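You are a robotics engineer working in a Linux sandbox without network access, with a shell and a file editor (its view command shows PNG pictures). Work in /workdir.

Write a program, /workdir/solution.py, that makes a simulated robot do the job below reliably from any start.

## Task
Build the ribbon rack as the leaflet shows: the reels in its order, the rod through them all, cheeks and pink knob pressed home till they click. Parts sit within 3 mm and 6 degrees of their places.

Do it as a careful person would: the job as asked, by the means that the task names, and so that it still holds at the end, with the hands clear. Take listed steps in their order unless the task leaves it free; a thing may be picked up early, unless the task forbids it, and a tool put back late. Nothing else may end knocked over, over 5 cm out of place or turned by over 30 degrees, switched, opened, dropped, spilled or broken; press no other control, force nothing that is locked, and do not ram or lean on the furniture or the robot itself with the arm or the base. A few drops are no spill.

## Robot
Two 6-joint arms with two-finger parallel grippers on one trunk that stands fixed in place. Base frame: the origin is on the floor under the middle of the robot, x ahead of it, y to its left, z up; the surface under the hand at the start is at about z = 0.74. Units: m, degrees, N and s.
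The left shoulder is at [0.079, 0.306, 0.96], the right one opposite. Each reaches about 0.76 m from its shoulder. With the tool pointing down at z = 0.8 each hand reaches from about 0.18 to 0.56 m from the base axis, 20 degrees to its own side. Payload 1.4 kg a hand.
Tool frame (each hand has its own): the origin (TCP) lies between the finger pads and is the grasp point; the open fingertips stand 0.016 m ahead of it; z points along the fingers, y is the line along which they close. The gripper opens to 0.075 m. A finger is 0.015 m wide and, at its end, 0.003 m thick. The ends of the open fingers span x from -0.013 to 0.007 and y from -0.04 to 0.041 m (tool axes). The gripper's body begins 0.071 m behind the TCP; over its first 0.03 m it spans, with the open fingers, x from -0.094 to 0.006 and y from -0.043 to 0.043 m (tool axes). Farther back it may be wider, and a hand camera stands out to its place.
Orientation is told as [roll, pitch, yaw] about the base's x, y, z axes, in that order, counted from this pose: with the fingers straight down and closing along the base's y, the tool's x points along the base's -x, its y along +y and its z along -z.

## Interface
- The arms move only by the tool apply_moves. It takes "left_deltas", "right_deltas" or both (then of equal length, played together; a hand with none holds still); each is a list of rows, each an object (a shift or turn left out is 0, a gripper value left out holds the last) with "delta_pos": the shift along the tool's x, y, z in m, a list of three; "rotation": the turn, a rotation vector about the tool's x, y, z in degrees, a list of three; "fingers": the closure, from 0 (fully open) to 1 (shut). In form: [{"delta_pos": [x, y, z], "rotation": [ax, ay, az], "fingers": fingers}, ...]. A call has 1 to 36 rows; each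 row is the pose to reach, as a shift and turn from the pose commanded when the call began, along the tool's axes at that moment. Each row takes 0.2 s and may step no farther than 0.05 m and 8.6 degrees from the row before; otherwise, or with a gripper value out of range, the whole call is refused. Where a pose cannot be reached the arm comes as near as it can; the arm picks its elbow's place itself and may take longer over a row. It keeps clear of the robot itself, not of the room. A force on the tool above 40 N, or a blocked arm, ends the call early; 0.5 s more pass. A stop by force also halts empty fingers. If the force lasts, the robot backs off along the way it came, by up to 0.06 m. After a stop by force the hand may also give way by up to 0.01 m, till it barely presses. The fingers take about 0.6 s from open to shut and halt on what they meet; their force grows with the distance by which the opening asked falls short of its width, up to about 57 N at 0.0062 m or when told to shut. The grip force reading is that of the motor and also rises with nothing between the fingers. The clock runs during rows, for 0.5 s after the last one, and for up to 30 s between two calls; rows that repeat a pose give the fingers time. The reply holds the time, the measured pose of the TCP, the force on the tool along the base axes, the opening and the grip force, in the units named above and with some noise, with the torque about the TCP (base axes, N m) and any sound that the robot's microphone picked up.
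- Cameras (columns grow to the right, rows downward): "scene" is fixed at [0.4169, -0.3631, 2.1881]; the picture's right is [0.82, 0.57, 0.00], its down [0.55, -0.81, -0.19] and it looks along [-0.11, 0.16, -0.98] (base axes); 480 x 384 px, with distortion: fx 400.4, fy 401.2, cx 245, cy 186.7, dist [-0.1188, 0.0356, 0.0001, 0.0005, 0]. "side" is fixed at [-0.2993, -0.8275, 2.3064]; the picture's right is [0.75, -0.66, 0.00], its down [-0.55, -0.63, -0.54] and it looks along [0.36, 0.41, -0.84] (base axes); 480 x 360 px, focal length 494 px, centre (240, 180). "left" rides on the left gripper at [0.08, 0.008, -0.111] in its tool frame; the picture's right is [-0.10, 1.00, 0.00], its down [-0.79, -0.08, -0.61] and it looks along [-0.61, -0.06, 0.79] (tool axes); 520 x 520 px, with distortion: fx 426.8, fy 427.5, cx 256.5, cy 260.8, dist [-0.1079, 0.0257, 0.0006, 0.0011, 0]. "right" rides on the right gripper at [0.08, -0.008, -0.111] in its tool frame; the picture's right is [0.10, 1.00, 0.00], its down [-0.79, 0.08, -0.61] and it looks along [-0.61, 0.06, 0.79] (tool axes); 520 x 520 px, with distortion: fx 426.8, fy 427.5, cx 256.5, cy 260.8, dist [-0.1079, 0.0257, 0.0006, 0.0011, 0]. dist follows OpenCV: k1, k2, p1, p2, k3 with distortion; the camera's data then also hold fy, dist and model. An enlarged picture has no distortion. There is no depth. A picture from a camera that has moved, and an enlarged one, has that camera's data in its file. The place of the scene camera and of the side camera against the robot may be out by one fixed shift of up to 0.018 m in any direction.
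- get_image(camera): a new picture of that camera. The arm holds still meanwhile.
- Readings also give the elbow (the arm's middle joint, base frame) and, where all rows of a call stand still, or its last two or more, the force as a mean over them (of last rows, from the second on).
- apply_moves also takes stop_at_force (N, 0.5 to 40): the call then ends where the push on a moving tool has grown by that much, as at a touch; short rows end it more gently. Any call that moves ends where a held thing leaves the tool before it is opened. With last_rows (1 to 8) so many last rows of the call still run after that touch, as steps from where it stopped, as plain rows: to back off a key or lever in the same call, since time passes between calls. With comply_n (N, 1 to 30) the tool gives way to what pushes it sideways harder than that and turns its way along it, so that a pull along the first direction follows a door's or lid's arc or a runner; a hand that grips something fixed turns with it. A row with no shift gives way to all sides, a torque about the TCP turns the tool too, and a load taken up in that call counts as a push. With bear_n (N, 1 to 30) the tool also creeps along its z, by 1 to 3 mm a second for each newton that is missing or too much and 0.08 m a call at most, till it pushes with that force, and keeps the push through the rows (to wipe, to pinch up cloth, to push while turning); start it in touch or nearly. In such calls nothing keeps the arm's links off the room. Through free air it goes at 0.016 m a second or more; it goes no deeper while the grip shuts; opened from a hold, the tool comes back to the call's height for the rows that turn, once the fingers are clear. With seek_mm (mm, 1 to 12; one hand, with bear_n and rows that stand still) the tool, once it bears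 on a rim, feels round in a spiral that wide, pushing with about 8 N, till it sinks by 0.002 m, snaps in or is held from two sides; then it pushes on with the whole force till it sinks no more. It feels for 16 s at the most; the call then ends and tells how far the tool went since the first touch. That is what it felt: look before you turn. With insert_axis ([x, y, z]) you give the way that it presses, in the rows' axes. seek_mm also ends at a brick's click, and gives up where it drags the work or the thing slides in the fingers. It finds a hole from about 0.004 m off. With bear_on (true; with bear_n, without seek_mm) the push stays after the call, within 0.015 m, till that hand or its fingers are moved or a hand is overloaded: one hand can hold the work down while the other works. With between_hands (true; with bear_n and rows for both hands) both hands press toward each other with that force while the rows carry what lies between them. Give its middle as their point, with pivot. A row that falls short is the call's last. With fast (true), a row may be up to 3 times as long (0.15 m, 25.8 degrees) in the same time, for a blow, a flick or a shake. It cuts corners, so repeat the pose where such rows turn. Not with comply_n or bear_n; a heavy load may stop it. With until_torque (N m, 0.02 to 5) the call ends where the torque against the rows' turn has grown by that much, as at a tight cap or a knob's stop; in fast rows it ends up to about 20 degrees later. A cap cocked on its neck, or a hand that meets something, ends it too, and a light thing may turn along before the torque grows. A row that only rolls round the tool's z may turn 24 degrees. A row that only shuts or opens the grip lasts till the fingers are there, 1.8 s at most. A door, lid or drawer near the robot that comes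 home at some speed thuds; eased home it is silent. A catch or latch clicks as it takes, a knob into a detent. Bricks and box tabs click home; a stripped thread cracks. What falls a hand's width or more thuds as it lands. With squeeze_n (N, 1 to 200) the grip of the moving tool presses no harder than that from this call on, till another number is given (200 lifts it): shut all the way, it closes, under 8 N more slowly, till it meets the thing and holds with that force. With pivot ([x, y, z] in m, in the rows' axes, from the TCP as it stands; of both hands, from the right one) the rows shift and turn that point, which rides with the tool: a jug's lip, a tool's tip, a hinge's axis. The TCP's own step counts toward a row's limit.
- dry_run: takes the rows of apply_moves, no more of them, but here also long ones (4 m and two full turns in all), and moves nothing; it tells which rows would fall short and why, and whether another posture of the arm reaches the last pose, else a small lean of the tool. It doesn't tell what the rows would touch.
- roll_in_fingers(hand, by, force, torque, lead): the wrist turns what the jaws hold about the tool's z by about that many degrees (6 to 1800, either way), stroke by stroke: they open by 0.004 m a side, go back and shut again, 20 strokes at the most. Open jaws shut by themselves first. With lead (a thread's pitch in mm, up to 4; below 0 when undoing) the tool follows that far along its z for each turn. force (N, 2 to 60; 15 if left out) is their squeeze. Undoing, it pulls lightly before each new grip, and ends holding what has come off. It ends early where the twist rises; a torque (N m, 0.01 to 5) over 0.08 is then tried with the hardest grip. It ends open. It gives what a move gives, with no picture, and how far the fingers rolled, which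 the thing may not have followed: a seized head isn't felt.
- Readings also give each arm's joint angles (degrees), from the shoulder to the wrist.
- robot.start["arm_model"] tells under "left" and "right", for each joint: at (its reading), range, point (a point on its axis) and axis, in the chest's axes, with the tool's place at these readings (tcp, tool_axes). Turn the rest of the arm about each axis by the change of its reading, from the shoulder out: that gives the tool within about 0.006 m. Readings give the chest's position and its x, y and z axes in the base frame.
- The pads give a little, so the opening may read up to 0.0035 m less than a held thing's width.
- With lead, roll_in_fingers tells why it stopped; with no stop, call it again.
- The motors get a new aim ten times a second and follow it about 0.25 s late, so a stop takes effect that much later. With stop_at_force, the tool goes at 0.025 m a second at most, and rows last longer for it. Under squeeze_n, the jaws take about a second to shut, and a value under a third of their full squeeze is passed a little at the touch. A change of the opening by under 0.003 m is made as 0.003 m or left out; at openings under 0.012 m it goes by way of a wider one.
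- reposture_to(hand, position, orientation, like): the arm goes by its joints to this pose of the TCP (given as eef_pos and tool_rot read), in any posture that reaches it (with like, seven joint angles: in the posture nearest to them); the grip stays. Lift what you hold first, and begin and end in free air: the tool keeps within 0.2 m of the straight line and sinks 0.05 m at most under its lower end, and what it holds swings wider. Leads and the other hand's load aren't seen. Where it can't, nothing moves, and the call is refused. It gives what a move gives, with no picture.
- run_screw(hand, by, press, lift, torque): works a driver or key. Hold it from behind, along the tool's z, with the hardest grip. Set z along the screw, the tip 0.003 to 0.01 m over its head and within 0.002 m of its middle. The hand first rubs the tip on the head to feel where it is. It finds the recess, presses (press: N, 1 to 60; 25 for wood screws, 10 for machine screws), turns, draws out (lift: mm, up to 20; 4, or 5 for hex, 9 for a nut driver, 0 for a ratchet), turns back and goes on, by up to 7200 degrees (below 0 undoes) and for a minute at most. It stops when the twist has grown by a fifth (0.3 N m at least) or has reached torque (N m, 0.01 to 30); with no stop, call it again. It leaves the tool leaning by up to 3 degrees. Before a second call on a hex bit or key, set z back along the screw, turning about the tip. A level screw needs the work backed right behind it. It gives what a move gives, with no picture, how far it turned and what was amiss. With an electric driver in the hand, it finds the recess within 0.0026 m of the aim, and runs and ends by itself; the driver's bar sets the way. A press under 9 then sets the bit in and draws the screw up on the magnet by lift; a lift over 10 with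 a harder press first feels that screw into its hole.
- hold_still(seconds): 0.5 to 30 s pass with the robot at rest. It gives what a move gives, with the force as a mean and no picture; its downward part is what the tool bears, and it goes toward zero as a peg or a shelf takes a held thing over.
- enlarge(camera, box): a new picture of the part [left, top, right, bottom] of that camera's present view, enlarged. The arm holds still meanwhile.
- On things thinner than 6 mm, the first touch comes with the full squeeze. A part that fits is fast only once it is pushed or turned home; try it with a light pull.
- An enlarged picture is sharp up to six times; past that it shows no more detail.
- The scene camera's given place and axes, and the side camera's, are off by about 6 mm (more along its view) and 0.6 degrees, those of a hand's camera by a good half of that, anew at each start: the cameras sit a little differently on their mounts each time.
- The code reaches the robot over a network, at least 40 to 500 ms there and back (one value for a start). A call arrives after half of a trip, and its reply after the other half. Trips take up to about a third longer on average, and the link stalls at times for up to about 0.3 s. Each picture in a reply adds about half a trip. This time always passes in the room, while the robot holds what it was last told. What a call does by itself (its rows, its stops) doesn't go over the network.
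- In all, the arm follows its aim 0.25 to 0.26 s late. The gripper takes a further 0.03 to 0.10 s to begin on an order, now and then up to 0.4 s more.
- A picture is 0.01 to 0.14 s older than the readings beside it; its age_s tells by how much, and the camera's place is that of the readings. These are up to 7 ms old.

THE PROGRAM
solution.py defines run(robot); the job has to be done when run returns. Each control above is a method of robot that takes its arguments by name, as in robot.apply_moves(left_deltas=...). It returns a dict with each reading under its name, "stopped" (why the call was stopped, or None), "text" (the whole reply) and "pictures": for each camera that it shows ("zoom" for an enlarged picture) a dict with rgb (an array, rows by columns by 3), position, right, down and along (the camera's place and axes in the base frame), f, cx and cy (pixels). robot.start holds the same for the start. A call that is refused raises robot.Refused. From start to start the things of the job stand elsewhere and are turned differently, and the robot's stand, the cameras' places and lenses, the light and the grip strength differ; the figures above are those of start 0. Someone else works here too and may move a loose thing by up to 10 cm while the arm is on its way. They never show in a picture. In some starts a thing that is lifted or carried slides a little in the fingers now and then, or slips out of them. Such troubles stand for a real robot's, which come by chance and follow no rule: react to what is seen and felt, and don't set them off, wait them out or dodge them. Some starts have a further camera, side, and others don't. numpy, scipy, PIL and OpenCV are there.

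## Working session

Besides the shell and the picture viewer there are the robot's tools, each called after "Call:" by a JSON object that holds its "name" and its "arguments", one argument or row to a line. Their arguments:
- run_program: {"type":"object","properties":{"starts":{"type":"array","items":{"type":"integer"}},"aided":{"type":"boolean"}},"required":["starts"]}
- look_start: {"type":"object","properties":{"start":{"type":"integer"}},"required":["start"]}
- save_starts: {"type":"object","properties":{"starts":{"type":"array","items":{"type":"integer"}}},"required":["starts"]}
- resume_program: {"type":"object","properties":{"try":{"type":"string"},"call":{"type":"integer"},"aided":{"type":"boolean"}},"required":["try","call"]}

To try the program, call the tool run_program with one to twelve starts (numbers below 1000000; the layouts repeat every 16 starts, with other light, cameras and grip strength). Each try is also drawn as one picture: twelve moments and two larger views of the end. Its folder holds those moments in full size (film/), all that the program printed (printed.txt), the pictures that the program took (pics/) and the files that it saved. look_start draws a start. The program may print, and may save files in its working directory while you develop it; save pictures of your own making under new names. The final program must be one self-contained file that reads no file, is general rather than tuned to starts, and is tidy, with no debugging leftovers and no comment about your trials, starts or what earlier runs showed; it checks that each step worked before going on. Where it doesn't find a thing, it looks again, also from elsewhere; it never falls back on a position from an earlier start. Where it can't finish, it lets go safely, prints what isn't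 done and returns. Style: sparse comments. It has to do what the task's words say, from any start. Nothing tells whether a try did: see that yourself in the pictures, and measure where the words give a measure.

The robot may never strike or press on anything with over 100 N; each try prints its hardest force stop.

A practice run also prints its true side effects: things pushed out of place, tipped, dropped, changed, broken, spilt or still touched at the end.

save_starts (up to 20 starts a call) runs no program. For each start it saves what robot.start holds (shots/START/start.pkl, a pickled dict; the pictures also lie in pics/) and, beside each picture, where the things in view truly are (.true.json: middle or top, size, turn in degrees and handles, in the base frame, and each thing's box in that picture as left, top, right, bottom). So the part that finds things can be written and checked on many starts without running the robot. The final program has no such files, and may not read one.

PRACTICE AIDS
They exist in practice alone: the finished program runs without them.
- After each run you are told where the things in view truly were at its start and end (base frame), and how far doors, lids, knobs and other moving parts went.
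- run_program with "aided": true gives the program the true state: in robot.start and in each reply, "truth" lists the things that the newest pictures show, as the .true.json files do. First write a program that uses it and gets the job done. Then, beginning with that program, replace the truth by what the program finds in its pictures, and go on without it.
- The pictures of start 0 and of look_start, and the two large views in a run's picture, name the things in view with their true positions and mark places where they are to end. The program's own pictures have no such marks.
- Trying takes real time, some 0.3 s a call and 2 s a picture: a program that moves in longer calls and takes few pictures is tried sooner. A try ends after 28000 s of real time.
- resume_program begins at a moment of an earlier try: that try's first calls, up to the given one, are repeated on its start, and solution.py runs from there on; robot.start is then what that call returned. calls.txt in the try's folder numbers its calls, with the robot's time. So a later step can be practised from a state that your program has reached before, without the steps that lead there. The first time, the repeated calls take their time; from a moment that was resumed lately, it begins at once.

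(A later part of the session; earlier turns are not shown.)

```bash
cd /workdir/dev; cat arm.py room.py kin.py
```

```text
# ---------------------------------------------------------------- moving soft arms

FRICTION = np.radians([0.62, 0.6, 0.95, 1.25, 1.3, 0.75])
FRICTION_PER_METRE = np.radians([0, 2.7, 0, 0, 0, 0])
BACKLASH = np.radians([0.2, 0.11, 0.04, 0.07, 0.12, 0.02])
SAG = np.radians([0, -0.27, -0.08, 0, 0, 0])
STIFFNESS = np.array([80.0, 80, 80, 10, 10, 10])
OPENING = 75


class Setback(Exception):
    """A step that did not work out."""


class Hand(Thing):
    """The true joint angles are q + offset. A moving joint trails its aim by sag + way * friction."""

    def __init__(self, world, side, start):
        self.chain = Chain(start['arm_model'][side], pose(start['chest position']))
        self.sign = 1 if side == 'left' else -1
        self.q = np.radians(start[side + '_joint angles'])[JOINTS]
        self.aim, self.offset, self.way = self.q, np.zeros(6), np.zeros(6)
        self.sag, self.rubbing = SAG, FRICTION
        self.held, self.shut = None, False
        super().__init__(world, side, errors=np.radians([1.3, 1.3, 1.3, 1.8, 1.8, 2.5]))
        self.read(start)
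        self.aim = self.reading
        self.mount = inv(self.chain.forward(self.reading)) @ View(start['pictures'][side]).T
        self.camera = Thing(world, side, parent=self, local=self.mount, errors=doubt((2.3, 2.3, 4), 0.22))
        self.camera.overview = View(start['pictures'][side], self.camera)

    @property
    def T(self):
        return self.chain.forward(self.q + self.offset)

    def motion(self):
        _, axes, points = self.chain.frames(self.q + self.offset)
        M = np.zeros((6, len(self.world.P)))
        M[:, self.slot] = np.vstack([np.cross(points, axes).T, axes.T])
        return M

    def shift(self, step):
        self.offset = self.offset + step

    def note(self, reading):
        self.reading = self.chain.solve(reading)
        q = self.reading - BACKLASH * np.tanh((self.aim - self.reading) / (0.3 * DEG))
        self.loosen(0.3 * DEG * np.sqrt(min(1, np.abs(q - self.q).max() / (15 * DEG))) * np.ones(6))
        self.q = q

    def read(self, reply):
        rotation = Rotation.from_euler('xyz', reply[self.name + '_tool_rot'], degrees=True).as_matrix() @ DOWNWARD
        self.note(pose(reply[self.name + '_eef_pos'], rotation))
        self.gap = reply[self.name + '_finger_gap'] / MM
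        self.solids = hand_solids(round(self.gap * 2) / 2, self.sign)

    def emptied(self):
        return bool(self.held) and self.gap < 6

    def room(self, q):
        """Degrees left to the nearest limit; the elbow is kept well bent."""
        room = np.minimum(q - self.chain.limits[:, 0], self.chain.limits[:, 1] - q) / DEG
        return np.minimum(room.min(-1), (q[..., 2] / DEG - 32) / 2)

    def strain(self, goals):
        room = self.room(self.chain.postures(goals) - self.offset)
        lens = np.abs((goals @ self.mount[:, 3])[..., :2]) - np.abs(self.chain.pillar[:2])
        off_trunk = np.hypot(lens[..., 0], np.maximum(lens[..., 1], 0)) > 0.11
        return np.where((room > 5) & off_trunk, (np.maximum(18 - room, 0) / 8) ** 2, np.inf)

    def nearest(self, goals):
        low, high = self.chain.limits.T + [[2.5 * DEG], [-2.5 * DEG]]
        return np.clip(self.chain.postures(goals) - self.offset, low, high)

    def line(self, start, goal, step):
        """Joint readings that lead from the readings start to the goal in a straight line."""
        here = self.chain.forward(start + self.offset)
        gap = gap_of(here, goal)
        count = int(max(np.linalg.norm(gap[:3]) / (step * MM), np.linalg.norm(gap[3:]) / (min(6, 0.6 * step) * DEG))) + 1
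        path = self.nearest(np.array([here @ nudge(gap * k / count) for k in range(1, count + 1)]))
        return list(path + start + self.offset - self.chain.postures(here))

    def friction(self, q):
        return self.rubbing + FRICTION_PER_METRE * self.chain.reach(q)

    def aims(self, path):
        """Aims that lead each joint along a path by as much as its friction holds it back."""
        way = np.clip((self.aim - self.q - self.sag) / self.friction(self.q), -1, 1)
        stuck, aims = self.q, []
        for q, following in zip(path, list(path[1:]) + [path[-1]]):
            moving = np.abs(following - stuck) > 0.12 * DEG
            way, stuck = np.where(moving, np.sign(following - stuck), way), np.where(moving, q, stuck)
            aims.append(q + self.sag + way * self.friction(q))
        self.way = way
        return aims

    def learn(self, pace):
        """Corrects sag and friction by where the joints have come to rest, unless something held them up."""
        error = self.aim - self.q - self.sag - self.way * self.friction(self.q)
        say('     lag', self.name, error / DEG * 10, pace / DEG * self.way)  #dbg
        if np.abs(error).max() < 1.2 * DEG:
            error = 0.12 * error * ((0.08 * DEG < pace) & (pace < 1.5 * DEG))
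            self.sag, self.rubbing = self.sag + error, self.rubbing + error * self.way

    def give(self, force):
        """How far the aim must lie beyond the joints for the tool to push with this force."""
        return force @ self.chain.jacobian(self.q + self.offset) / STIFFNESS

    def rise(self):
        """By how many mm the free tool rises for each newton of a push along x, y and z."""
        return self.give(np.eye(3)) @ self.chain.jacobian(self.q + self.offset)[2] / MM

    def within_limits(self, aims):
        return np.clip(aims, *(self.chain.limits + [0.5 * DEG, -0.5 * DEG]).T)

    def rows(self, aims):
        origin = self.chain.forward(self.aim)
        gaps = [gap_of(origin, self.chain.forward(aim)) for aim in aims]
        return [{'delta_pos': gap[:3].tolist(), 'rotation': np.degrees(gap[3:]).tolist()} for gap in gaps]

    def stride(self, a, b):
        gap = gap_of(self.chain.forward(a), self.chain.forward(b))
        return max(np.linalg.norm(gap[:3]) / 0.045, np.linalg.norm(gap[3:]) / (7.8 * DEG))


class Rig:
    def __init__(self, robot):
        self.robot, self.world = robot, World()
        self.left, self.right = self.hands = [Hand(self.world, side, robot.start) for side in ('left', 'right')]
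        self.fixed = []
        for name in ('scene', 'side'):
            if name in robot.start['pictures']:
                camera = Thing(self.world, name, local=View(robot.start['pictures'][name]).T, errors=doubt(11, 0.5))
                camera.overview = View(robot.start['pictures'][name], camera)
                self.fixed.append(camera)

    def ask(self, control, **arguments):
        """Calls the robot. A click tells that the held part has gone home."""
        try:
            reply = getattr(self.robot, control)(**arguments)
        except self.robot.Refused as refusal:
            raise Setback(refusal) from None
        if re.search('^heard.*(snap|click)', reply['text'], re.MULTILINE):
            for hand in self.hands:
                if hand.held:
                    hand.held.fitted = True
        return reply

    def picture(self, camera, region=None):
        if region is None:
            view = View(self.ask('get_image', camera=camera.name)['pictures'][camera.name], camera)
        else:
            view = View(self.ask('enlarge', camera=camera.name, box=[int(b) for b in region])['pictures']['zoom'], camera)
        if camera.parent:
            camera.parent.note(view.T @ inv(camera.parent.mount))
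        return view

    def play(self, plans, rest=3, gap=None):
        """Plays lists of joint aims, one for each hand; gap is the opening to ask of their fingers."""
        count = max(len(aims) for aims in plans.values())
        plans = {hand: [hand.aim] + list(aims) + [aims[-1]] * (count - len(aims) + rest) for hand, aims in plans.items()}
        rows = {hand: [] for hand in plans}
        for k in range(count + rest):
            parts = int(max(hand.stride(*aims[k:k + 2]) for hand, aims in plans.items())) + 1
            for hand, aims in plans.items():
                rows[hand] += list(np.linspace(aims[k], aims[k + 1], parts + 1)[1:])
        fingers = {} if gap is None else {'fingers': float(np.clip(1 - gap / OPENING, 0, 1))}
        for first in range(0, max(map(len, rows.values())), 36):
            self.send({hand: hand.within_limits(aims[first:first + 36]) for hand, aims in rows.items()}, fingers)

    def send(self, plans, fingers):
        reply = self.ask('apply_moves', **{hand.name + '_deltas': [dict(row, **fingers) for row in hand.rows(aims)]
                                           for hand, aims in plans.items()})
        for hand in self.hands:
            hand.read(reply)
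        for hand, aims in plans.items():
            hand.aim = aims[-1]
        if reply['stopped'] or 'out of reach' in reply['text']:
            short = max(np.abs(hand.aim - hand.q).max() for hand in plans) > 2.5 * DEG
            for hand in plans:
                self.reset(hand, reply)
            if reply['stopped'] or short:
                raise Setback(reply['stopped'] or 'a pose was out of reach')
        for hand in self.hands:
            if hand.emptied():
                raise Setback(f'the {hand.held.name} has left the fingers')

    def reset(self, hand, reply):
        """After a stop the robot's aim is unknown; this sets it to where the hand is."""
        hand.aim = hand.reading
        with suppress(Setback):
            hand.read(self.ask('reposture_to', hand=hand.name, position=list(reply[hand.name + '_eef_pos']),
                               orientation=list(reply[hand.name + '_tool_rot']), like=list(reply[hand.name + '_joint angles'])))

    def follow(self, paths, rest=3, gap=None):
        """Takes hands along joint paths through free air."""
        tails = {hand: ([hand.q] + path)[-4:] for hand, path in paths.items()}
        self.play({hand: hand.aims(path) for hand, path in paths.items()}, rest, gap)
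        for hand, tail in tails.items():
            if rest >= 3:
                hand.learn(np.abs(tail[-1] - tail[0]) / (len(tail) - 1))

    def move(self, hand, goal, step, **options):
        self.follow({hand: hand.line(hand.q, goal, step)}, **options)

    def feed(self, hand, stages, step, **options):
        """Leads a hand through stages of (pose, force to push with), in touch with the work."""
        path, forces = [hand.q], [np.zeros(3)]
        for goal, force in stages:
            leg = hand.line(path[-1], goal, step)
            path += leg
            forces += list(np.linspace(forces[-1], force, len(leg) + 1)[1:])
        self.play({hand: hand.aims(path[1:]) + hand.give(np.array(forces[1:]))}, **options)

    def relax(self, *hands):
        self.play({hand: np.linspace(hand.aim, hand.q + hand.sag, 4)[1:] for hand in hands}, rest=0)

    def set_gap(self, hand, gap):
        self.play({hand: [hand.aim]}, rest=2, gap=gap)


# ---------------------------------------------------------------- room for the hands

GRID = 1.5 * MM


def cells(points):
    return np.rint((points[..., :2] - AREA[:, 0]) / GRID).astype(np.int32)


def wire(solids, spacing):
    """Points along the edges of solids."""
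    return np.concatenate([np.linspace(a, b, int(np.linalg.norm(b - a) / (spacing * MM)) + 2)
                           for solid in solids for a, b in solid.ends])


@lru_cache(maxsize=None)
def hand_points(gap):
    fingers = hand_solids(gap, 1)[:6]
    body = [Solid(box((-100, 12), both(max(54, gap / 2 + 31)), (-95, -58)), 'hand'),
            Solid(box((0, 112), both(28), (-148, -100)), 'hand'), Solid(box((-90, 2), both(46), (-215, -95)), 'hand')]
    points = np.vstack([wire(fingers[::3], 3), wire(fingers, 9), wire(body, 14)])
    return np.unique(points.round(4), axis=0).astype(np.float32)


class Relief:
    """The height of all that stands on the table. Beyond the work place it rises, for the leaflet."""

    def __init__(self, table, things, outline):
        x, y = np.meshgrid(*(np.arange(*span, GRID) for span in AREA), indexing='ij')
        walls = ConvexHull(outline).equations
        outside = [a * x + b * y + c for a, b, c in walls]
        self.within = np.max(outside, 0) < 0.005
        beyond = np.max([out for out, wall in zip(outside, walls) if wall[0] > 0.7], 0)
        self.top = (table + 1.4 * np.maximum(beyond - 0.03, 0)).astype(np.float32)
        for thing in things:
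            for solid in thing.solids:
                corners = np.maximum(cells(apply(thing.T, solid.points)), 0)
                part = tuple(slice(low, high + 1) for low, high in zip(corners.min(0), corners.max(0)))
                a, b, c, d = (solid.planes @ inv(thing.T)).T[..., None, None]
                z = -(a * x[part] + b * y[part] + d) / np.where(np.abs(c) < 1e-6, 1e-6, c)
                top, bottom = np.where(c > -1e-6, z, np.inf).min(0), np.where(c > -1e-6, -np.inf, z).max(0)
                self.top[part] = np.maximum(self.top[part], np.where(top > bottom, top, 0))
        self.widened = [self.widen(margin) + margin * MM for margin in (1.5, 3, 6)]

    def widen(self, mm, image=None):
        size = 2 * round(mm * MM / GRID) + 1
        return cv2.dilate(self.top if image is None else image, cv2.getStructuringElement(cv2.MORPH_ELLIPSE, (size, size)))

    def index(self, points):
        return tuple(np.moveaxis(np.clip(cells(points), 0, np.array(self.top.shape) - 1), -1, 0))

    def crowding(self, poses, points):
        """The cost of how near these points come to anything, for each pose."""
        points = carried(poses, points)
        index = self.index(points)
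        touched = [(points[..., 2] < heights[index]).any(1) for heights in self.widened]
        return np.select(touched, [np.inf, 4, 1], 0)


# ---------------------------------------------------------------- ways to hold a part

def grip(yaw=0, lean=0):
    """Fingers down, turned by yaw and leant away from the camera."""
    return spin(Z, yaw) @ spin(Y, -lean) @ pose(rotation=DOWNWARD)


def fan(middle, yaws, width, depths, leans=range(-180, 180, 5)):
    """Grips round one closing axis as (pose, width, cost); depths tell what holding further back costs."""
    return [(at(*middle) @ grip(yaw, lean) @ at(z=-depth), width, cost)
            for yaw in yaws for lean in leans for depth, cost in depths.items()]


class Kind:
    """How a part can be held, which turns leave it as it is, and how it lies on a flat top."""

    def __init__(self, grips, spins=(0,), flips=False, rests=()):
        self.grips, self.widths, self.costs = (np.array(column) for column in zip(*grips))
        self.spins = np.array([spin(Y, angle) for angle in spins])
        self.holds = self.spins[:, None] @ self.grips
        self.flips = [(pose(), 0)] + [(spin(Z, 180), 2.5)] * flips
        self.rests, self.seating = rests, 0


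ROUND = range(0, 360, 10)
CHEEK = Kind(fan((0, 0, 6), (0, 180), 9.8, {0: 0, 6: 1}) + fan((0, 0, -9), (90, -90), 48, {0: 1.5, 6: 1.5, 13: 2.5, 17.5: 4}),
             flips=True, rests=[at(z=43)] + [rest for a in (90, -90) for rest in (at(z=4.9) @ spin(X, a), at(z=24) @ spin(Y, a))])
REEL = Kind(fan((0, 0, 0), (90,), 51, {6: 0}), ROUND, flips=True, rests=[at(z=26)] + [at(z=15.1) @ spin(X, a) for a in (90, -90)])
ROD = Kind(fan((0, 7, 0), (90,), 24, {5: 0, 8: 1, 10.5: 2}) + fan((0, -100, 0), (90,), 10, {5: 0, 12: 1}), ROUND,
           rests=[at(z=11.7) @ spin(X, 1.9)])
KNOB = Kind(fan((0, -2, 0), (90,), 24, {5: 0, 8: 0.5, 10.5: 1.5})
            + fan((0, 0, 0), (0, 180), 24, {6: 1, 13: 1.5}, range(-20, 50, 5)),
            ROUND, rests=[at(z=12)] + [at(z=12) @ spin(X, a) for a in (90, -90)])
# Rod and knob are set on with the fingers leaning toward the rack: the camera sees the way, and the wrist can push.
ROD.seating = np.where((ROD.grips[:, 1, 0] > 0) & (ROD.grips[:, 1, 2] < -0.4) & (ROD.widths > 20), 0, np.inf)
KNOB.seating = np.where((KNOB.grips[:, 1, 0] < 0) & (KNOB.grips[:, 1, 2] > 0.4), 0, np.inf)


def rate(hand, tools, ways, relief=None, gaps=()):
    """The cost of each tool pose, from which the hand must be able to go the given ways, with its fingers at each of the gaps."""
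    lean, slope = -np.arcsin(np.clip(tools[..., 2, 0], -1, 1)) / DEG, np.abs(tools[..., 2, 1])
    cost = np.where((tools[..., 2, 2] < -0.5) & (slope < 0.6), ((lean - 15) / 30) ** 2 + (slope / 0.25) ** 2, np.inf)
    able = np.isfinite(cost)
    cost[able] += np.max([hand.strain(pose(way) @ tools[able]) for way in [0 * Z] + ways], 0)
    for widths in gaps if relief else ():
        for gap in np.unique(widths):
            able = np.isfinite(cost) & (widths == gap)
            cost[able] += relief.crowding(tools[able], hand_points(float(gap)))
    return cost


def opened(width):
    return np.minimum(width + 20, OPENING)


# ---------------------------------------------------------------- the arm's geometry

JOINTS = [0, 1, 3, 4, 5, 6]
DOWNWARD = np.diag([-1.0, 1.0, -1.0])


class Chain:
    def __init__(self, model, chest):
        self.rest = np.radians(model['at'])[JOINTS]
        self.limits = np.radians(model['range'])[JOINTS]
        self.points = apply(chest, np.array(model['point'])[JOINTS])
        self.axes = np.array([chest[:3, :3] @ unit(model['axis'][j]) for j in JOINTS])
        self.tool = chest @ pose(model['tcp'], square_up(np.array(model['tool_axes']).T))
        tool, axes, points = self.frames(np.radians([0, 0, 0, 0, 90, 0]))
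        wrist = np.r_[points[5, :2], points[4, 2]]
        self.wrist = apply(inv(tool), wrist)
        self.senses = np.sign([axes[0, 2], axes[4, 0], axes[5, 2]])
        self.pillar = points[0]
        self.links = np.diff(np.vstack([points[:4], wrist]), axis=0) @ (Z + 1j * X)

    def frames(self, q):
        R, t, axes, points = np.eye(3), np.zeros(3), np.empty((6, 3)), np.empty((6, 3))
        for j in range(6):
            axes[j], points[j] = R @ self.axes[j], R @ self.points[j] + t
            R = R @ turn(self.axes[j] * (q[j] - self.rest[j]))
            t = points[j] - R @ self.points[j]
        return pose(t, R) @ self.tool, axes, points

    def forward(self, q):
        return self.frames(q)[0]

    def reach(self, q):
        return (self.links @ np.exp(1j * np.cumsum(np.r_[0, q[1:4]]))).imag

    def jacobian(self, q):
        T, axes, points = self.frames(q)
        return np.cross(axes, T[:3, 3] - points).T

    def solve(self, goal):
        q = self.postures(goal)
        return 2 * q - self.postures(self.forward(q))

    def postures(self, goals):
        """Joint angles for many poses at once, elbow up. Out of reach, the arm is nearly stretched and falls short."""
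        wrist = goals[..., :3, :3] @ self.wrist + goals[..., :3, 3] - self.pillar
        heading = np.arctan2(wrist[..., 1], wrist[..., 0])
        c, s = np.cos(heading)[..., None], np.sin(heading)[..., None]
        ahead, aside = c * goals[..., 0, :3] + s * goals[..., 1, :3], c * goals[..., 1, :3] - s * goals[..., 0, :3]
        pitch = np.arctan2(ahead[..., 2], goals[..., 2, 2]) % (2 * np.pi)
        shoulder, upper, fore, last = self.links
        span = wrist[..., 2] + 1j * np.hypot(wrist[..., 0], wrist[..., 1]) - shoulder - last * np.exp(1j * pitch)
        bend = np.arccos(np.clip((abs(span) ** 2 - abs(upper) ** 2 - abs(fore) ** 2) / abs(2 * upper * fore), -1, 1))
        elbow = np.maximum(bend - np.angle(fore / upper), 24 * DEG)
        lift = np.angle(span / (upper + fore * np.exp(1j * elbow)))
        return np.stack([self.senses[0] * heading, lift, elbow, pitch - lift - elbow,
                         np.pi / 2 - self.senses[1] * np.arcsin(np.clip(aside[..., 2], -1, 1)),
                         self.senses[2] * np.arctan2(aside[..., 0], aside[..., 1])], -1)
```

```bash
cd /workdir/dev; cat geo.py shapes.py see.py
```

```text
import re
from contextlib import suppress
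from functools import lru_cache

import numpy as np
import cv2
from scipy.spatial import ConvexHull
from scipy.spatial.transform import Rotation

MM = 0.001
DEG = np.pi / 180
X, Y, Z = np.eye(3)


# ---------------------------------------------------------------- geometry

def unit(v):
    return np.asarray(v, float) / np.linalg.norm(v)


def turn(vector):
    return cv2.Rodrigues(np.asarray(vector, float))[0]


def turn_of(matrix):
    return Rotation.from_matrix(matrix[:3, :3]).as_rotvec()


def pose(position=(0, 0, 0), rotation=None):
    T = np.eye(4)
    T[:3, 3] = position
    if rotation is not None:
        T[:3, :3] = rotation
    return T


def inv(T):
    return pose(-T[:3, :3].T @ T[:3, 3], T[:3, :3].T)


def apply(T, points):
    return np.asarray(points, float) @ T[:3, :3].T + T[:3, 3]


def spin(axis, degrees):
    return pose(rotation=turn(unit(axis) * degrees * DEG))


def flat(x, y, yaw, z=0.0):
    return pose((x, y, z), turn(Z * yaw))


def yaw_of(T):
    return np.arctan2(T[1, 0] - T[0, 1], T[0, 0] + T[1, 1])


def nudge(step):
    return pose(step[:3], turn(step[3:]))


def gap_of(A, B):
    """Shift and turn from pose A to pose B, along A's axes."""
    D = inv(A) @ B
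    return np.r_[D[:3, 3], turn_of(D)]


def adjoint(T):
    R = T[:3, :3]
    return np.block([[R, np.cross(T[:3, 3], R.T).T], [np.zeros((3, 3)), R]])


def at(x=0.0, y=0.0, z=0.0):
    return pose(np.array([x, y, z]) * MM)


def square_up(matrix):
    U, _, V = np.linalg.svd(matrix)
    return U @ V


class Solid:
    """A convex piece of one material, less any convex holes."""

    def __init__(self, points, material, holes=(), tracked=True):
        self.points = np.asarray(points, float) * MM
        self.material, self.holes, self.tracked = material, holes, tracked
        hull = ConvexHull(self.points)
        planes = hull.equations
        self.planes = planes[np.unique(planes.round(5) + 0.0, axis=0, return_index=True)[1]]
        ends, normals = [], []
        for i, (corners, around) in enumerate(zip(hull.simplices, hull.neighbors)):
            for k, j in enumerate(around):
                if j > i and planes[i, :3] @ planes[j, :3] < 0.9999:
                    ends.append(self.points[np.delete(corners, k)])
                    normals.append([planes[i, :3], planes[j, :3]])
        self.ends, self.normals = np.array(ends), np.array(normals)
        self.sharp = (self.normals[:, 0] * self.normals[:, 1]).sum(1) < 0.85
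        self.centre = (self.points.min(0) + self.points.max(0)) / 2
        self.radius = np.linalg.norm(self.points - self.centre, axis=1).max()

    def span(self, eye, rays):
        rate = rays @ self.planes[:, :3].T
        rate[np.abs(rate) < 1e-12] = 1e-12
        t = -(self.planes[:, :3] @ eye + self.planes[:, 3]) / rate
        enter, leave = np.where(rate < 0, t, -np.inf), np.where(rate > 0, t, np.inf)
        return enter.max(1), leave.min(1), self.planes[enter.argmax(1), :3], self.planes[leave.argmin(1), :3]

    def cast(self, eye, rays):
        near, far, normal, _ = self.span(eye, rays)
        for hole in self.holes:
            h_near, h_far, _, h_normal = hole.span(eye, rays)
            inside = (h_near <= near + 1e-6) & (near < h_far)
            near = np.where(inside, h_far, near)
            normal = np.where(inside[:, None], -h_normal, normal)
        return np.where((near < far - 1e-6) & (near > 0), near, np.inf), normal

    def outline(self, eye):
        facing = ((eye - self.ends[:, :1]) * self.normals).sum(2) > 0
        keep = np.where(self.sharp, facing.any(1), facing[:, 0] != facing[:, 1])
        return np.concatenate([self.ends[keep]] + [h.ends[h.sharp] for h in self.holes])


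def box(x, y, z):
    return [(a, b, c) for a in x for b in y for c in z]


def slab(profile, y):
    """An x-z profile drawn out along y."""
    return [(a, b, c) for a, c in profile for b in y]


def lathe(profile, sides=32):
    """A profile of (y, radius) turned about y."""
    angles = np.arange(sides) * 2 * np.pi / sides
    return [(r * np.cos(a), y, r * np.sin(a)) for y, r in profile for a in angles]


def both(half):
    return -half, half
# ---------------------------------------------------------------- the kit, in mm
# Axes of the base and the boards: x away from the robot, y to the left, z up from the table.
# Every part has its origin on the rod's axis, which is its y.

COLOURS = {'table': (185, 168, 135), 'felt': (92, 100, 110), 'pine': (200, 160, 105), 'walnut': (115, 75, 52),
           'ruler': (215, 195, 100), 'pink': (200, 85, 115), 'card': (200, 195, 180), 'hand': (48, 48, 48),
           'red': (175, 40, 42), 'yellow': (205, 160, 35), 'green': (55, 130, 65), 'blue': (50, 100, 175),
           'purple': (115, 60, 150), 'unknown': (170, 160, 140), 'masked': (128, 128, 128)}
MATERIALS = list(COLOURS)
TONES = np.log(np.array(list(COLOURS.values())) + 8.0)

TABLE_Z = 0.74
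ORDER = ['red', 'yellow', 'green', 'blue', 'purple']
AXIS_Z, SLOT_Y, PITCH = 51, 89, 33.9
CRADLES = {'red': (60, -75), 'purple': (60, 0), 'green': (60, 75), 'yellow': (-60, -40), 'blue': (-60, 40)}


def shifted(points, x=0, y=0, z=0):
    return np.array(points, float) + [x, y, z]


def bore(y0, y1, radius, material):
    return Solid(lathe([(min(y0, y1) - 0.001, radius), (max(y0, y1) + 0.001, radius)], 20), material)


def base_solids():
    slots = [Solid(box(both(13.3), (s * 83.7, s * 94.3), (7, 20.001)), 'walnut') for s in (-1, 1)]
    wedges = [slab([(s * 7.7, 20), (s * 21, 30.8), (s * 25.2, 30.8), (s * 25.2, 20)], both(83.4)) for s in (-1, 1)]
    dividers = [shifted(box(both(20), both(1.5), (20, 39)), y=k * PITCH) for k in (-1.5, -0.5, 0.5, 1.5)]
    return [Solid(box(both(55), both(115), (3, 20)), 'walnut', slots),
            Solid(box((-51, -37), both(101.5), (20, 20.2)), 'ruler')] + [Solid(p, 'walnut') for p in wedges + dividers]


def board_solids():
    return [Solid(box(both(135), both(135), (0, 8)), 'pine'), Solid(box(both(130), both(130), (8, 8.3)), 'felt')]


def frame_board_solids():
    slots = [Solid(shifted(box(both(13.8), both(5.8), (9, 22.301)), 60, y), 'walnut') for y in (-50, 50)]
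    return board_solids() + [Solid(box((30, 90), both(85), (8, 22.3)), 'walnut', slots),
                             Solid(box((-25, 1), (-75, -45), (8, 16)), 'walnut', tracked=False)] + \
        [Solid(shifted(box(both(10), both(5), (8, 32)), -90, y), 'walnut') for y in (-75, 60)]


def reel_board_solids():
    solids = board_solids()
    for x, y in CRADLES.values():
        for s in (-1, 1):
            solids += [Solid(shifted(box(both(23), (s * 15.5, s * 18.7), (8, 26)), x, y), 'walnut'),
                       Solid(shifted(box((s * 17, s * 25), both(15.5), (8, 18)), x, y), 'walnut', tracked=False)]
    return solids


def cheek_solids():
    arc = [(24 * np.cos(a), 21 * np.sin(a)) for a in np.linspace(0, np.pi, 11)]
    return [Solid(slab(arc + [(-24, -31), (24, -31)], both(4.9)), 'pine', [bore(-4.9, 4.9, 6, 'pine')]),
            Solid(box(both(13), both(4.9), (-43, -31)), 'pine')]


def reel_solids(colour):
    def disc(y0, y1, radius, material, hole):
        return Solid(lathe([(y0, radius), (y1, radius)]), material, [bore(y0, y1, hole, material)])
    return [disc(-13.4, 13.4, 25.5, colour, 8)] + \
        [solid for s in (-1, 1) for solid in (disc(s * 13.4, s * 15, 26, 'card', 8), disc(s * 15, s * 15.1, 21, colour, 12.5))]


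def rod_solids():
    return [Solid(lathe([(-216.5, 2.7), (-207.5, 5), (-11, 5)], 20), 'pine'),
            Solid(lathe([(-11, 10.5), (-9.5, 12), (7.5, 12), (10.5, 9)], 24), 'pine')]


def knob_solids():
    holes = [bore(-5, 10.8, 5, 'pink'), Solid(lathe([(10.8, 5), (12.001, 6.2)], 20), 'pink')]
    return [Solid(lathe([(-12, 9.2), (-9.2, 12), (10, 12), (12, 10)], 24), 'pink', holes)]


@lru_cache(maxsize=None)
def hand_solids(gap, mirror):
    """The gripper in its tool frame; only the fingers' outlines are exact."""
    rings = [box((-6.2, 5.8), (0, 2.8), (16,)), box((-26.2, 5.9), (0, 7.5), (-10.8,)),
             box((-72, 6.4), (5, 23.5), (-50.6,)), box((-86.7, 6.6), (4.6, 24.7), (-61.5,))]
    fingers = [Solid(shifted(a + b, y=gap / 2) * [1, s, 1], 'hand') for s in (-1, 1) for a, b in zip(rings, rings[1:])]
    return fingers + [Solid(shifted(box((-20, 4.6), (-35.1, 24.7), (-69, -61.9)), y=gap / 2) * [1, mirror, 1], 'hand'),
                      Solid(box((-94, -2.2), both(48), (-90, -69)), 'hand', tracked=False),
                      Solid(box((-80, -8), both(36), (-200, -90)), 'masked', tracked=False)]




# ---------------------------------------------------------------- seeing

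class View:
    """A picture with its lens; T is the camera's place as the robot reports it."""

    def __init__(self, picture, camera=None):
        self.camera = camera
        self.rgb = np.asarray(picture['rgb'])
        self.height, self.width = self.rgb.shape[:2]
        self.f = np.array([picture['f'], picture.get('fy', picture['f'])], float)
        self.c = np.array([picture['cx'], picture['cy']], float) - 0.5
        self.dist = np.array(picture.get('dist', np.zeros(5)), float)
        self.T = pose(picture['position'], square_up(np.array([picture[k] for k in ('right', 'down', 'along')]).T))
        self.smooth = cv2.GaussianBlur(self.rgb.astype(np.float32), (0, 0), 0.8)

    def project(self, points):
        """Pixels of points given in the camera's frame."""
        x, y = np.moveaxis(points[..., :2] / np.maximum(points[..., 2:], 1e-3), -1, 0)
        k1, k2, p1, p2, _ = self.dist
        r2 = np.minimum(x * x + y * y, 1.5)
        gain = 1 + k1 * r2 + k2 * r2 * r2
        return np.stack([x * gain + 2 * p1 * x * y + p2 * (r2 + 2 * x * x),
                         y * gain + 2 * p2 * x * y + p1 * (r2 + 2 * y * y)], -1) * self.f + self.c

    def rays(self, pixels):
        pixels = np.asarray(pixels, float)
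        points = np.concatenate([(pixels - self.c) / self.f, np.ones(pixels.shape[:-1] + (1,))], -1)
        for _ in range(6):
            points[..., :2] += (pixels - self.project(points)) / self.f
        return points / np.linalg.norm(points, axis=-1, keepdims=True)

    def inside(self, pixels, margin=0):
        return ((pixels >= margin) & (pixels <= np.array([self.width, self.height]) - 1 - margin)).all(-1)

    def colours(self, pixels):
        grid = pixels.reshape(len(pixels), -1, 2).astype(np.float32)
        found = cv2.remap(self.smooth, grid[..., 0], grid[..., 1], cv2.INTER_LINEAR, borderMode=cv2.BORDER_REPLICATE)
        return found.reshape(pixels.shape[:-1] + (3,))


def cast(bodies, rays):
    """Depth, normal and material met by rays; bodies are (solids, pose in the camera's frame)."""
    depth, normals = np.full(len(rays), np.inf), np.zeros((len(rays), 3))
    material = np.full(len(rays), MATERIALS.index('unknown'))
    for solids, T in bodies:
        eye, local = inv(T)[:3, 3], rays @ T[:3, :3]
        for solid in solids:
            to = solid.centre - eye
            near = np.flatnonzero(to @ to - (local @ to) ** 2 < solid.radius ** 2)
            if len(near):
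                t, normal = solid.cast(eye, local[near])
                first = t < depth[near]
                hit = near[first]
                depth[hit], normals[hit] = t[first], normal[first] @ T[:3, :3].T
                material[hit] = MATERIALS.index(solid.material)
    return depth, normals, material


def dimmed(tones, share):
    """Logarithmic colours in which brightness, which shadows change, counts for less by this share."""
    return tones - share * (tones @ np.full((3, 1), 1 / 3, np.float32))


def likeness(before, after, change, vague, share):
    """How much the steps between two colours are like the expected ones, from 0 to 1; one row for each edge point."""
    step = dimmed(np.log((after + 8) / (before + 8)), share[:, None, None].astype(np.float32))
    size = np.sqrt(np.einsum('nkc,nkc->nk', step, step))
    match = np.einsum('nkc,nc->nk', step, change.astype(np.float32)) / np.maximum(size, 1e-6)
    size = size * np.where(vague[:, None], 0.7, np.clip((match - 0.1) / 0.6, 0, 1))
    return size ** 2 / (size ** 2 + 0.14 ** 2)


def offset_slopes(view, points, normals):
    n = normals * view.f
    return np.c_[n, -(n * points[:, :2]).sum(1) / points[:, 2]] / points[:, 2:]


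class Edges:
    """Points on the edges of one body that should show in a view, with the change of colour across each."""

    def __init__(self, view, solids, T, others, up, spacing=5):
        self.view = view
        eye = inv(T)[:3, 3]
        ends = np.concatenate([s.outline(eye) for s in solids if s.tracked])
        seen = apply(T, ends)
        ahead = (seen[..., 2] > 0.01).any(1)
        ends, seen = ends[ahead], seen[ahead]
        length = np.linalg.norm(np.cross(seen[:, 0], seen[:, 1]), axis=1) / (seen.mean(1) ** 2).sum(1) * view.f[0]
        total = np.cumsum(np.minimum(length, 4000))
        marks = np.arange(spacing / 2, total[-1] if len(total) else 0, spacing)
        index = np.searchsorted(total, marks)
        part = (total[index] - marks) / np.minimum(length, 4000)[index]
        tangent = ends[index, 1] - ends[index, 0]
        points = ends[index, 0] + tangent * part[:, None]
        seen = apply(T, points)
        keep = view.inside(view.project(seen), -40) & (seen[:, 2] > 0.02)
        self.points, self.tangent, seen = points[keep], tangent[keep], seen[keep]
        pixels, normal = self.place(T)
        reach = np.linalg.norm(seen, axis=1)
        sides = view.rays(pixels + np.array([-0.3, 0.3, -2.5, 2.5])[:, None, None] * normal)
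        depth, normals, material = (a.reshape(4, len(pixels), *a.shape[1:])
                                    for a in cast([(solids, T)] + others, sides.reshape(-1, 3)))
        shade = np.log(0.62 + 0.38 * normals @ up)
        slack = 0.2 * MM + 1.5 * reach / view.f[0]
        behind = (np.minimum(depth, 9) - reach)[:2] * np.maximum(np.abs((normals * sides).sum(2))[:2], 0.06)
        keep = (np.abs(behind) < slack).any(0) & (behind > -2 * slack).all(0)
        flatness = (normals[0] * normals[1]).sum(1) * (material[0] == material[1])
        keep &= flatness < 0.85
        plain = TONES[material]
        keep &= (np.linalg.norm(plain[:2] - plain[2:], axis=2) <= 0.4 * np.linalg.norm(plain[0] - plain[1], axis=1)).all(0)
        keep &= (material != MATERIALS.index('masked')).all(0)
        unknown = (material[:2] == MATERIALS.index('unknown')).any(0)
        share = np.minimum(3 * np.linalg.norm(dimmed(plain[1] - plain[0], 1), axis=1), 0.7) * ~unknown
        change = dimmed(plain[1] - plain[0] + ((shade[1] - shade[0]) * (1 - share))[:, None], share[:, None])
        size = np.linalg.norm(change, axis=1)
        vague = unknown | (flatness > 0.5) | (size < 0.25 - 0.2 * share)
        self.points, self.tangent = self.points[keep], self.tangent[keep]
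        self.change = (change / np.maximum(size, 1e-6)[:, None])[keep]
        self.vague, self.share = vague[keep], share[keep]
        self.weight = np.where(material[0] != material[1], 1.0, 0.6)[keep]

    def place(self, T):
        pixels = self.view.project(apply(T, self.points))
        along = self.view.project(apply(T, self.points + 0.01 * self.tangent)) - pixels
        along /= np.maximum(np.linalg.norm(along, axis=1, keepdims=True), 1e-9)
        return pixels, along[:, ::-1] * [-1, 1]

    def match(self, T, reach):
        """For each point: its pixel, its normal, the offset to the nearest fitting edge and that edge's worth."""
        pixels, normal = self.place(T)
        steps = np.arange(-reach - 2, reach + 3)
        line = pixels[:, None] + steps[None, :, None] * normal[:, None]
        side = 1.2 * normal[:, None, ::-1] * [-1, 1]
        colours = sum(self.view.colours(line + k * side) for k in (-1, 0, 1)) / 3
        slope = np.linalg.norm(colours[:, 2:] - colours[:, :-2], axis=2)
        worth = likeness(colours[:, :-4], colours[:, 4:], self.change, self.vague, self.share)
        left, middle, right = slope[:, :-2], slope[:, 1:-1], slope[:, 2:]
        worth = worth * ((middle >= left) & (middle >= right) & self.view.inside(line[:, 2:-2], 2))
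        best = (worth * middle ** 0.5 * np.exp(-(steps[2:-2] / (1.1 * reach)) ** 2)).argmax(1)
        a, b, c, worth = (v[np.arange(len(best)), best] for v in (left, middle, right, worth))
        offset = best - reach + np.clip(0.5 * (c - a) / np.maximum(2 * b - a - c, 1e-6), -0.5, 0.5)
        return pixels, normal, offset, worth

    def slopes(self, T, normal):
        """Change of each point's offset with a small shift and turn of the body."""
        across = offset_slopes(self.view, apply(T, self.points), normal) @ T[:3, :3]
        return np.c_[across, np.cross(self.points, across)]
```

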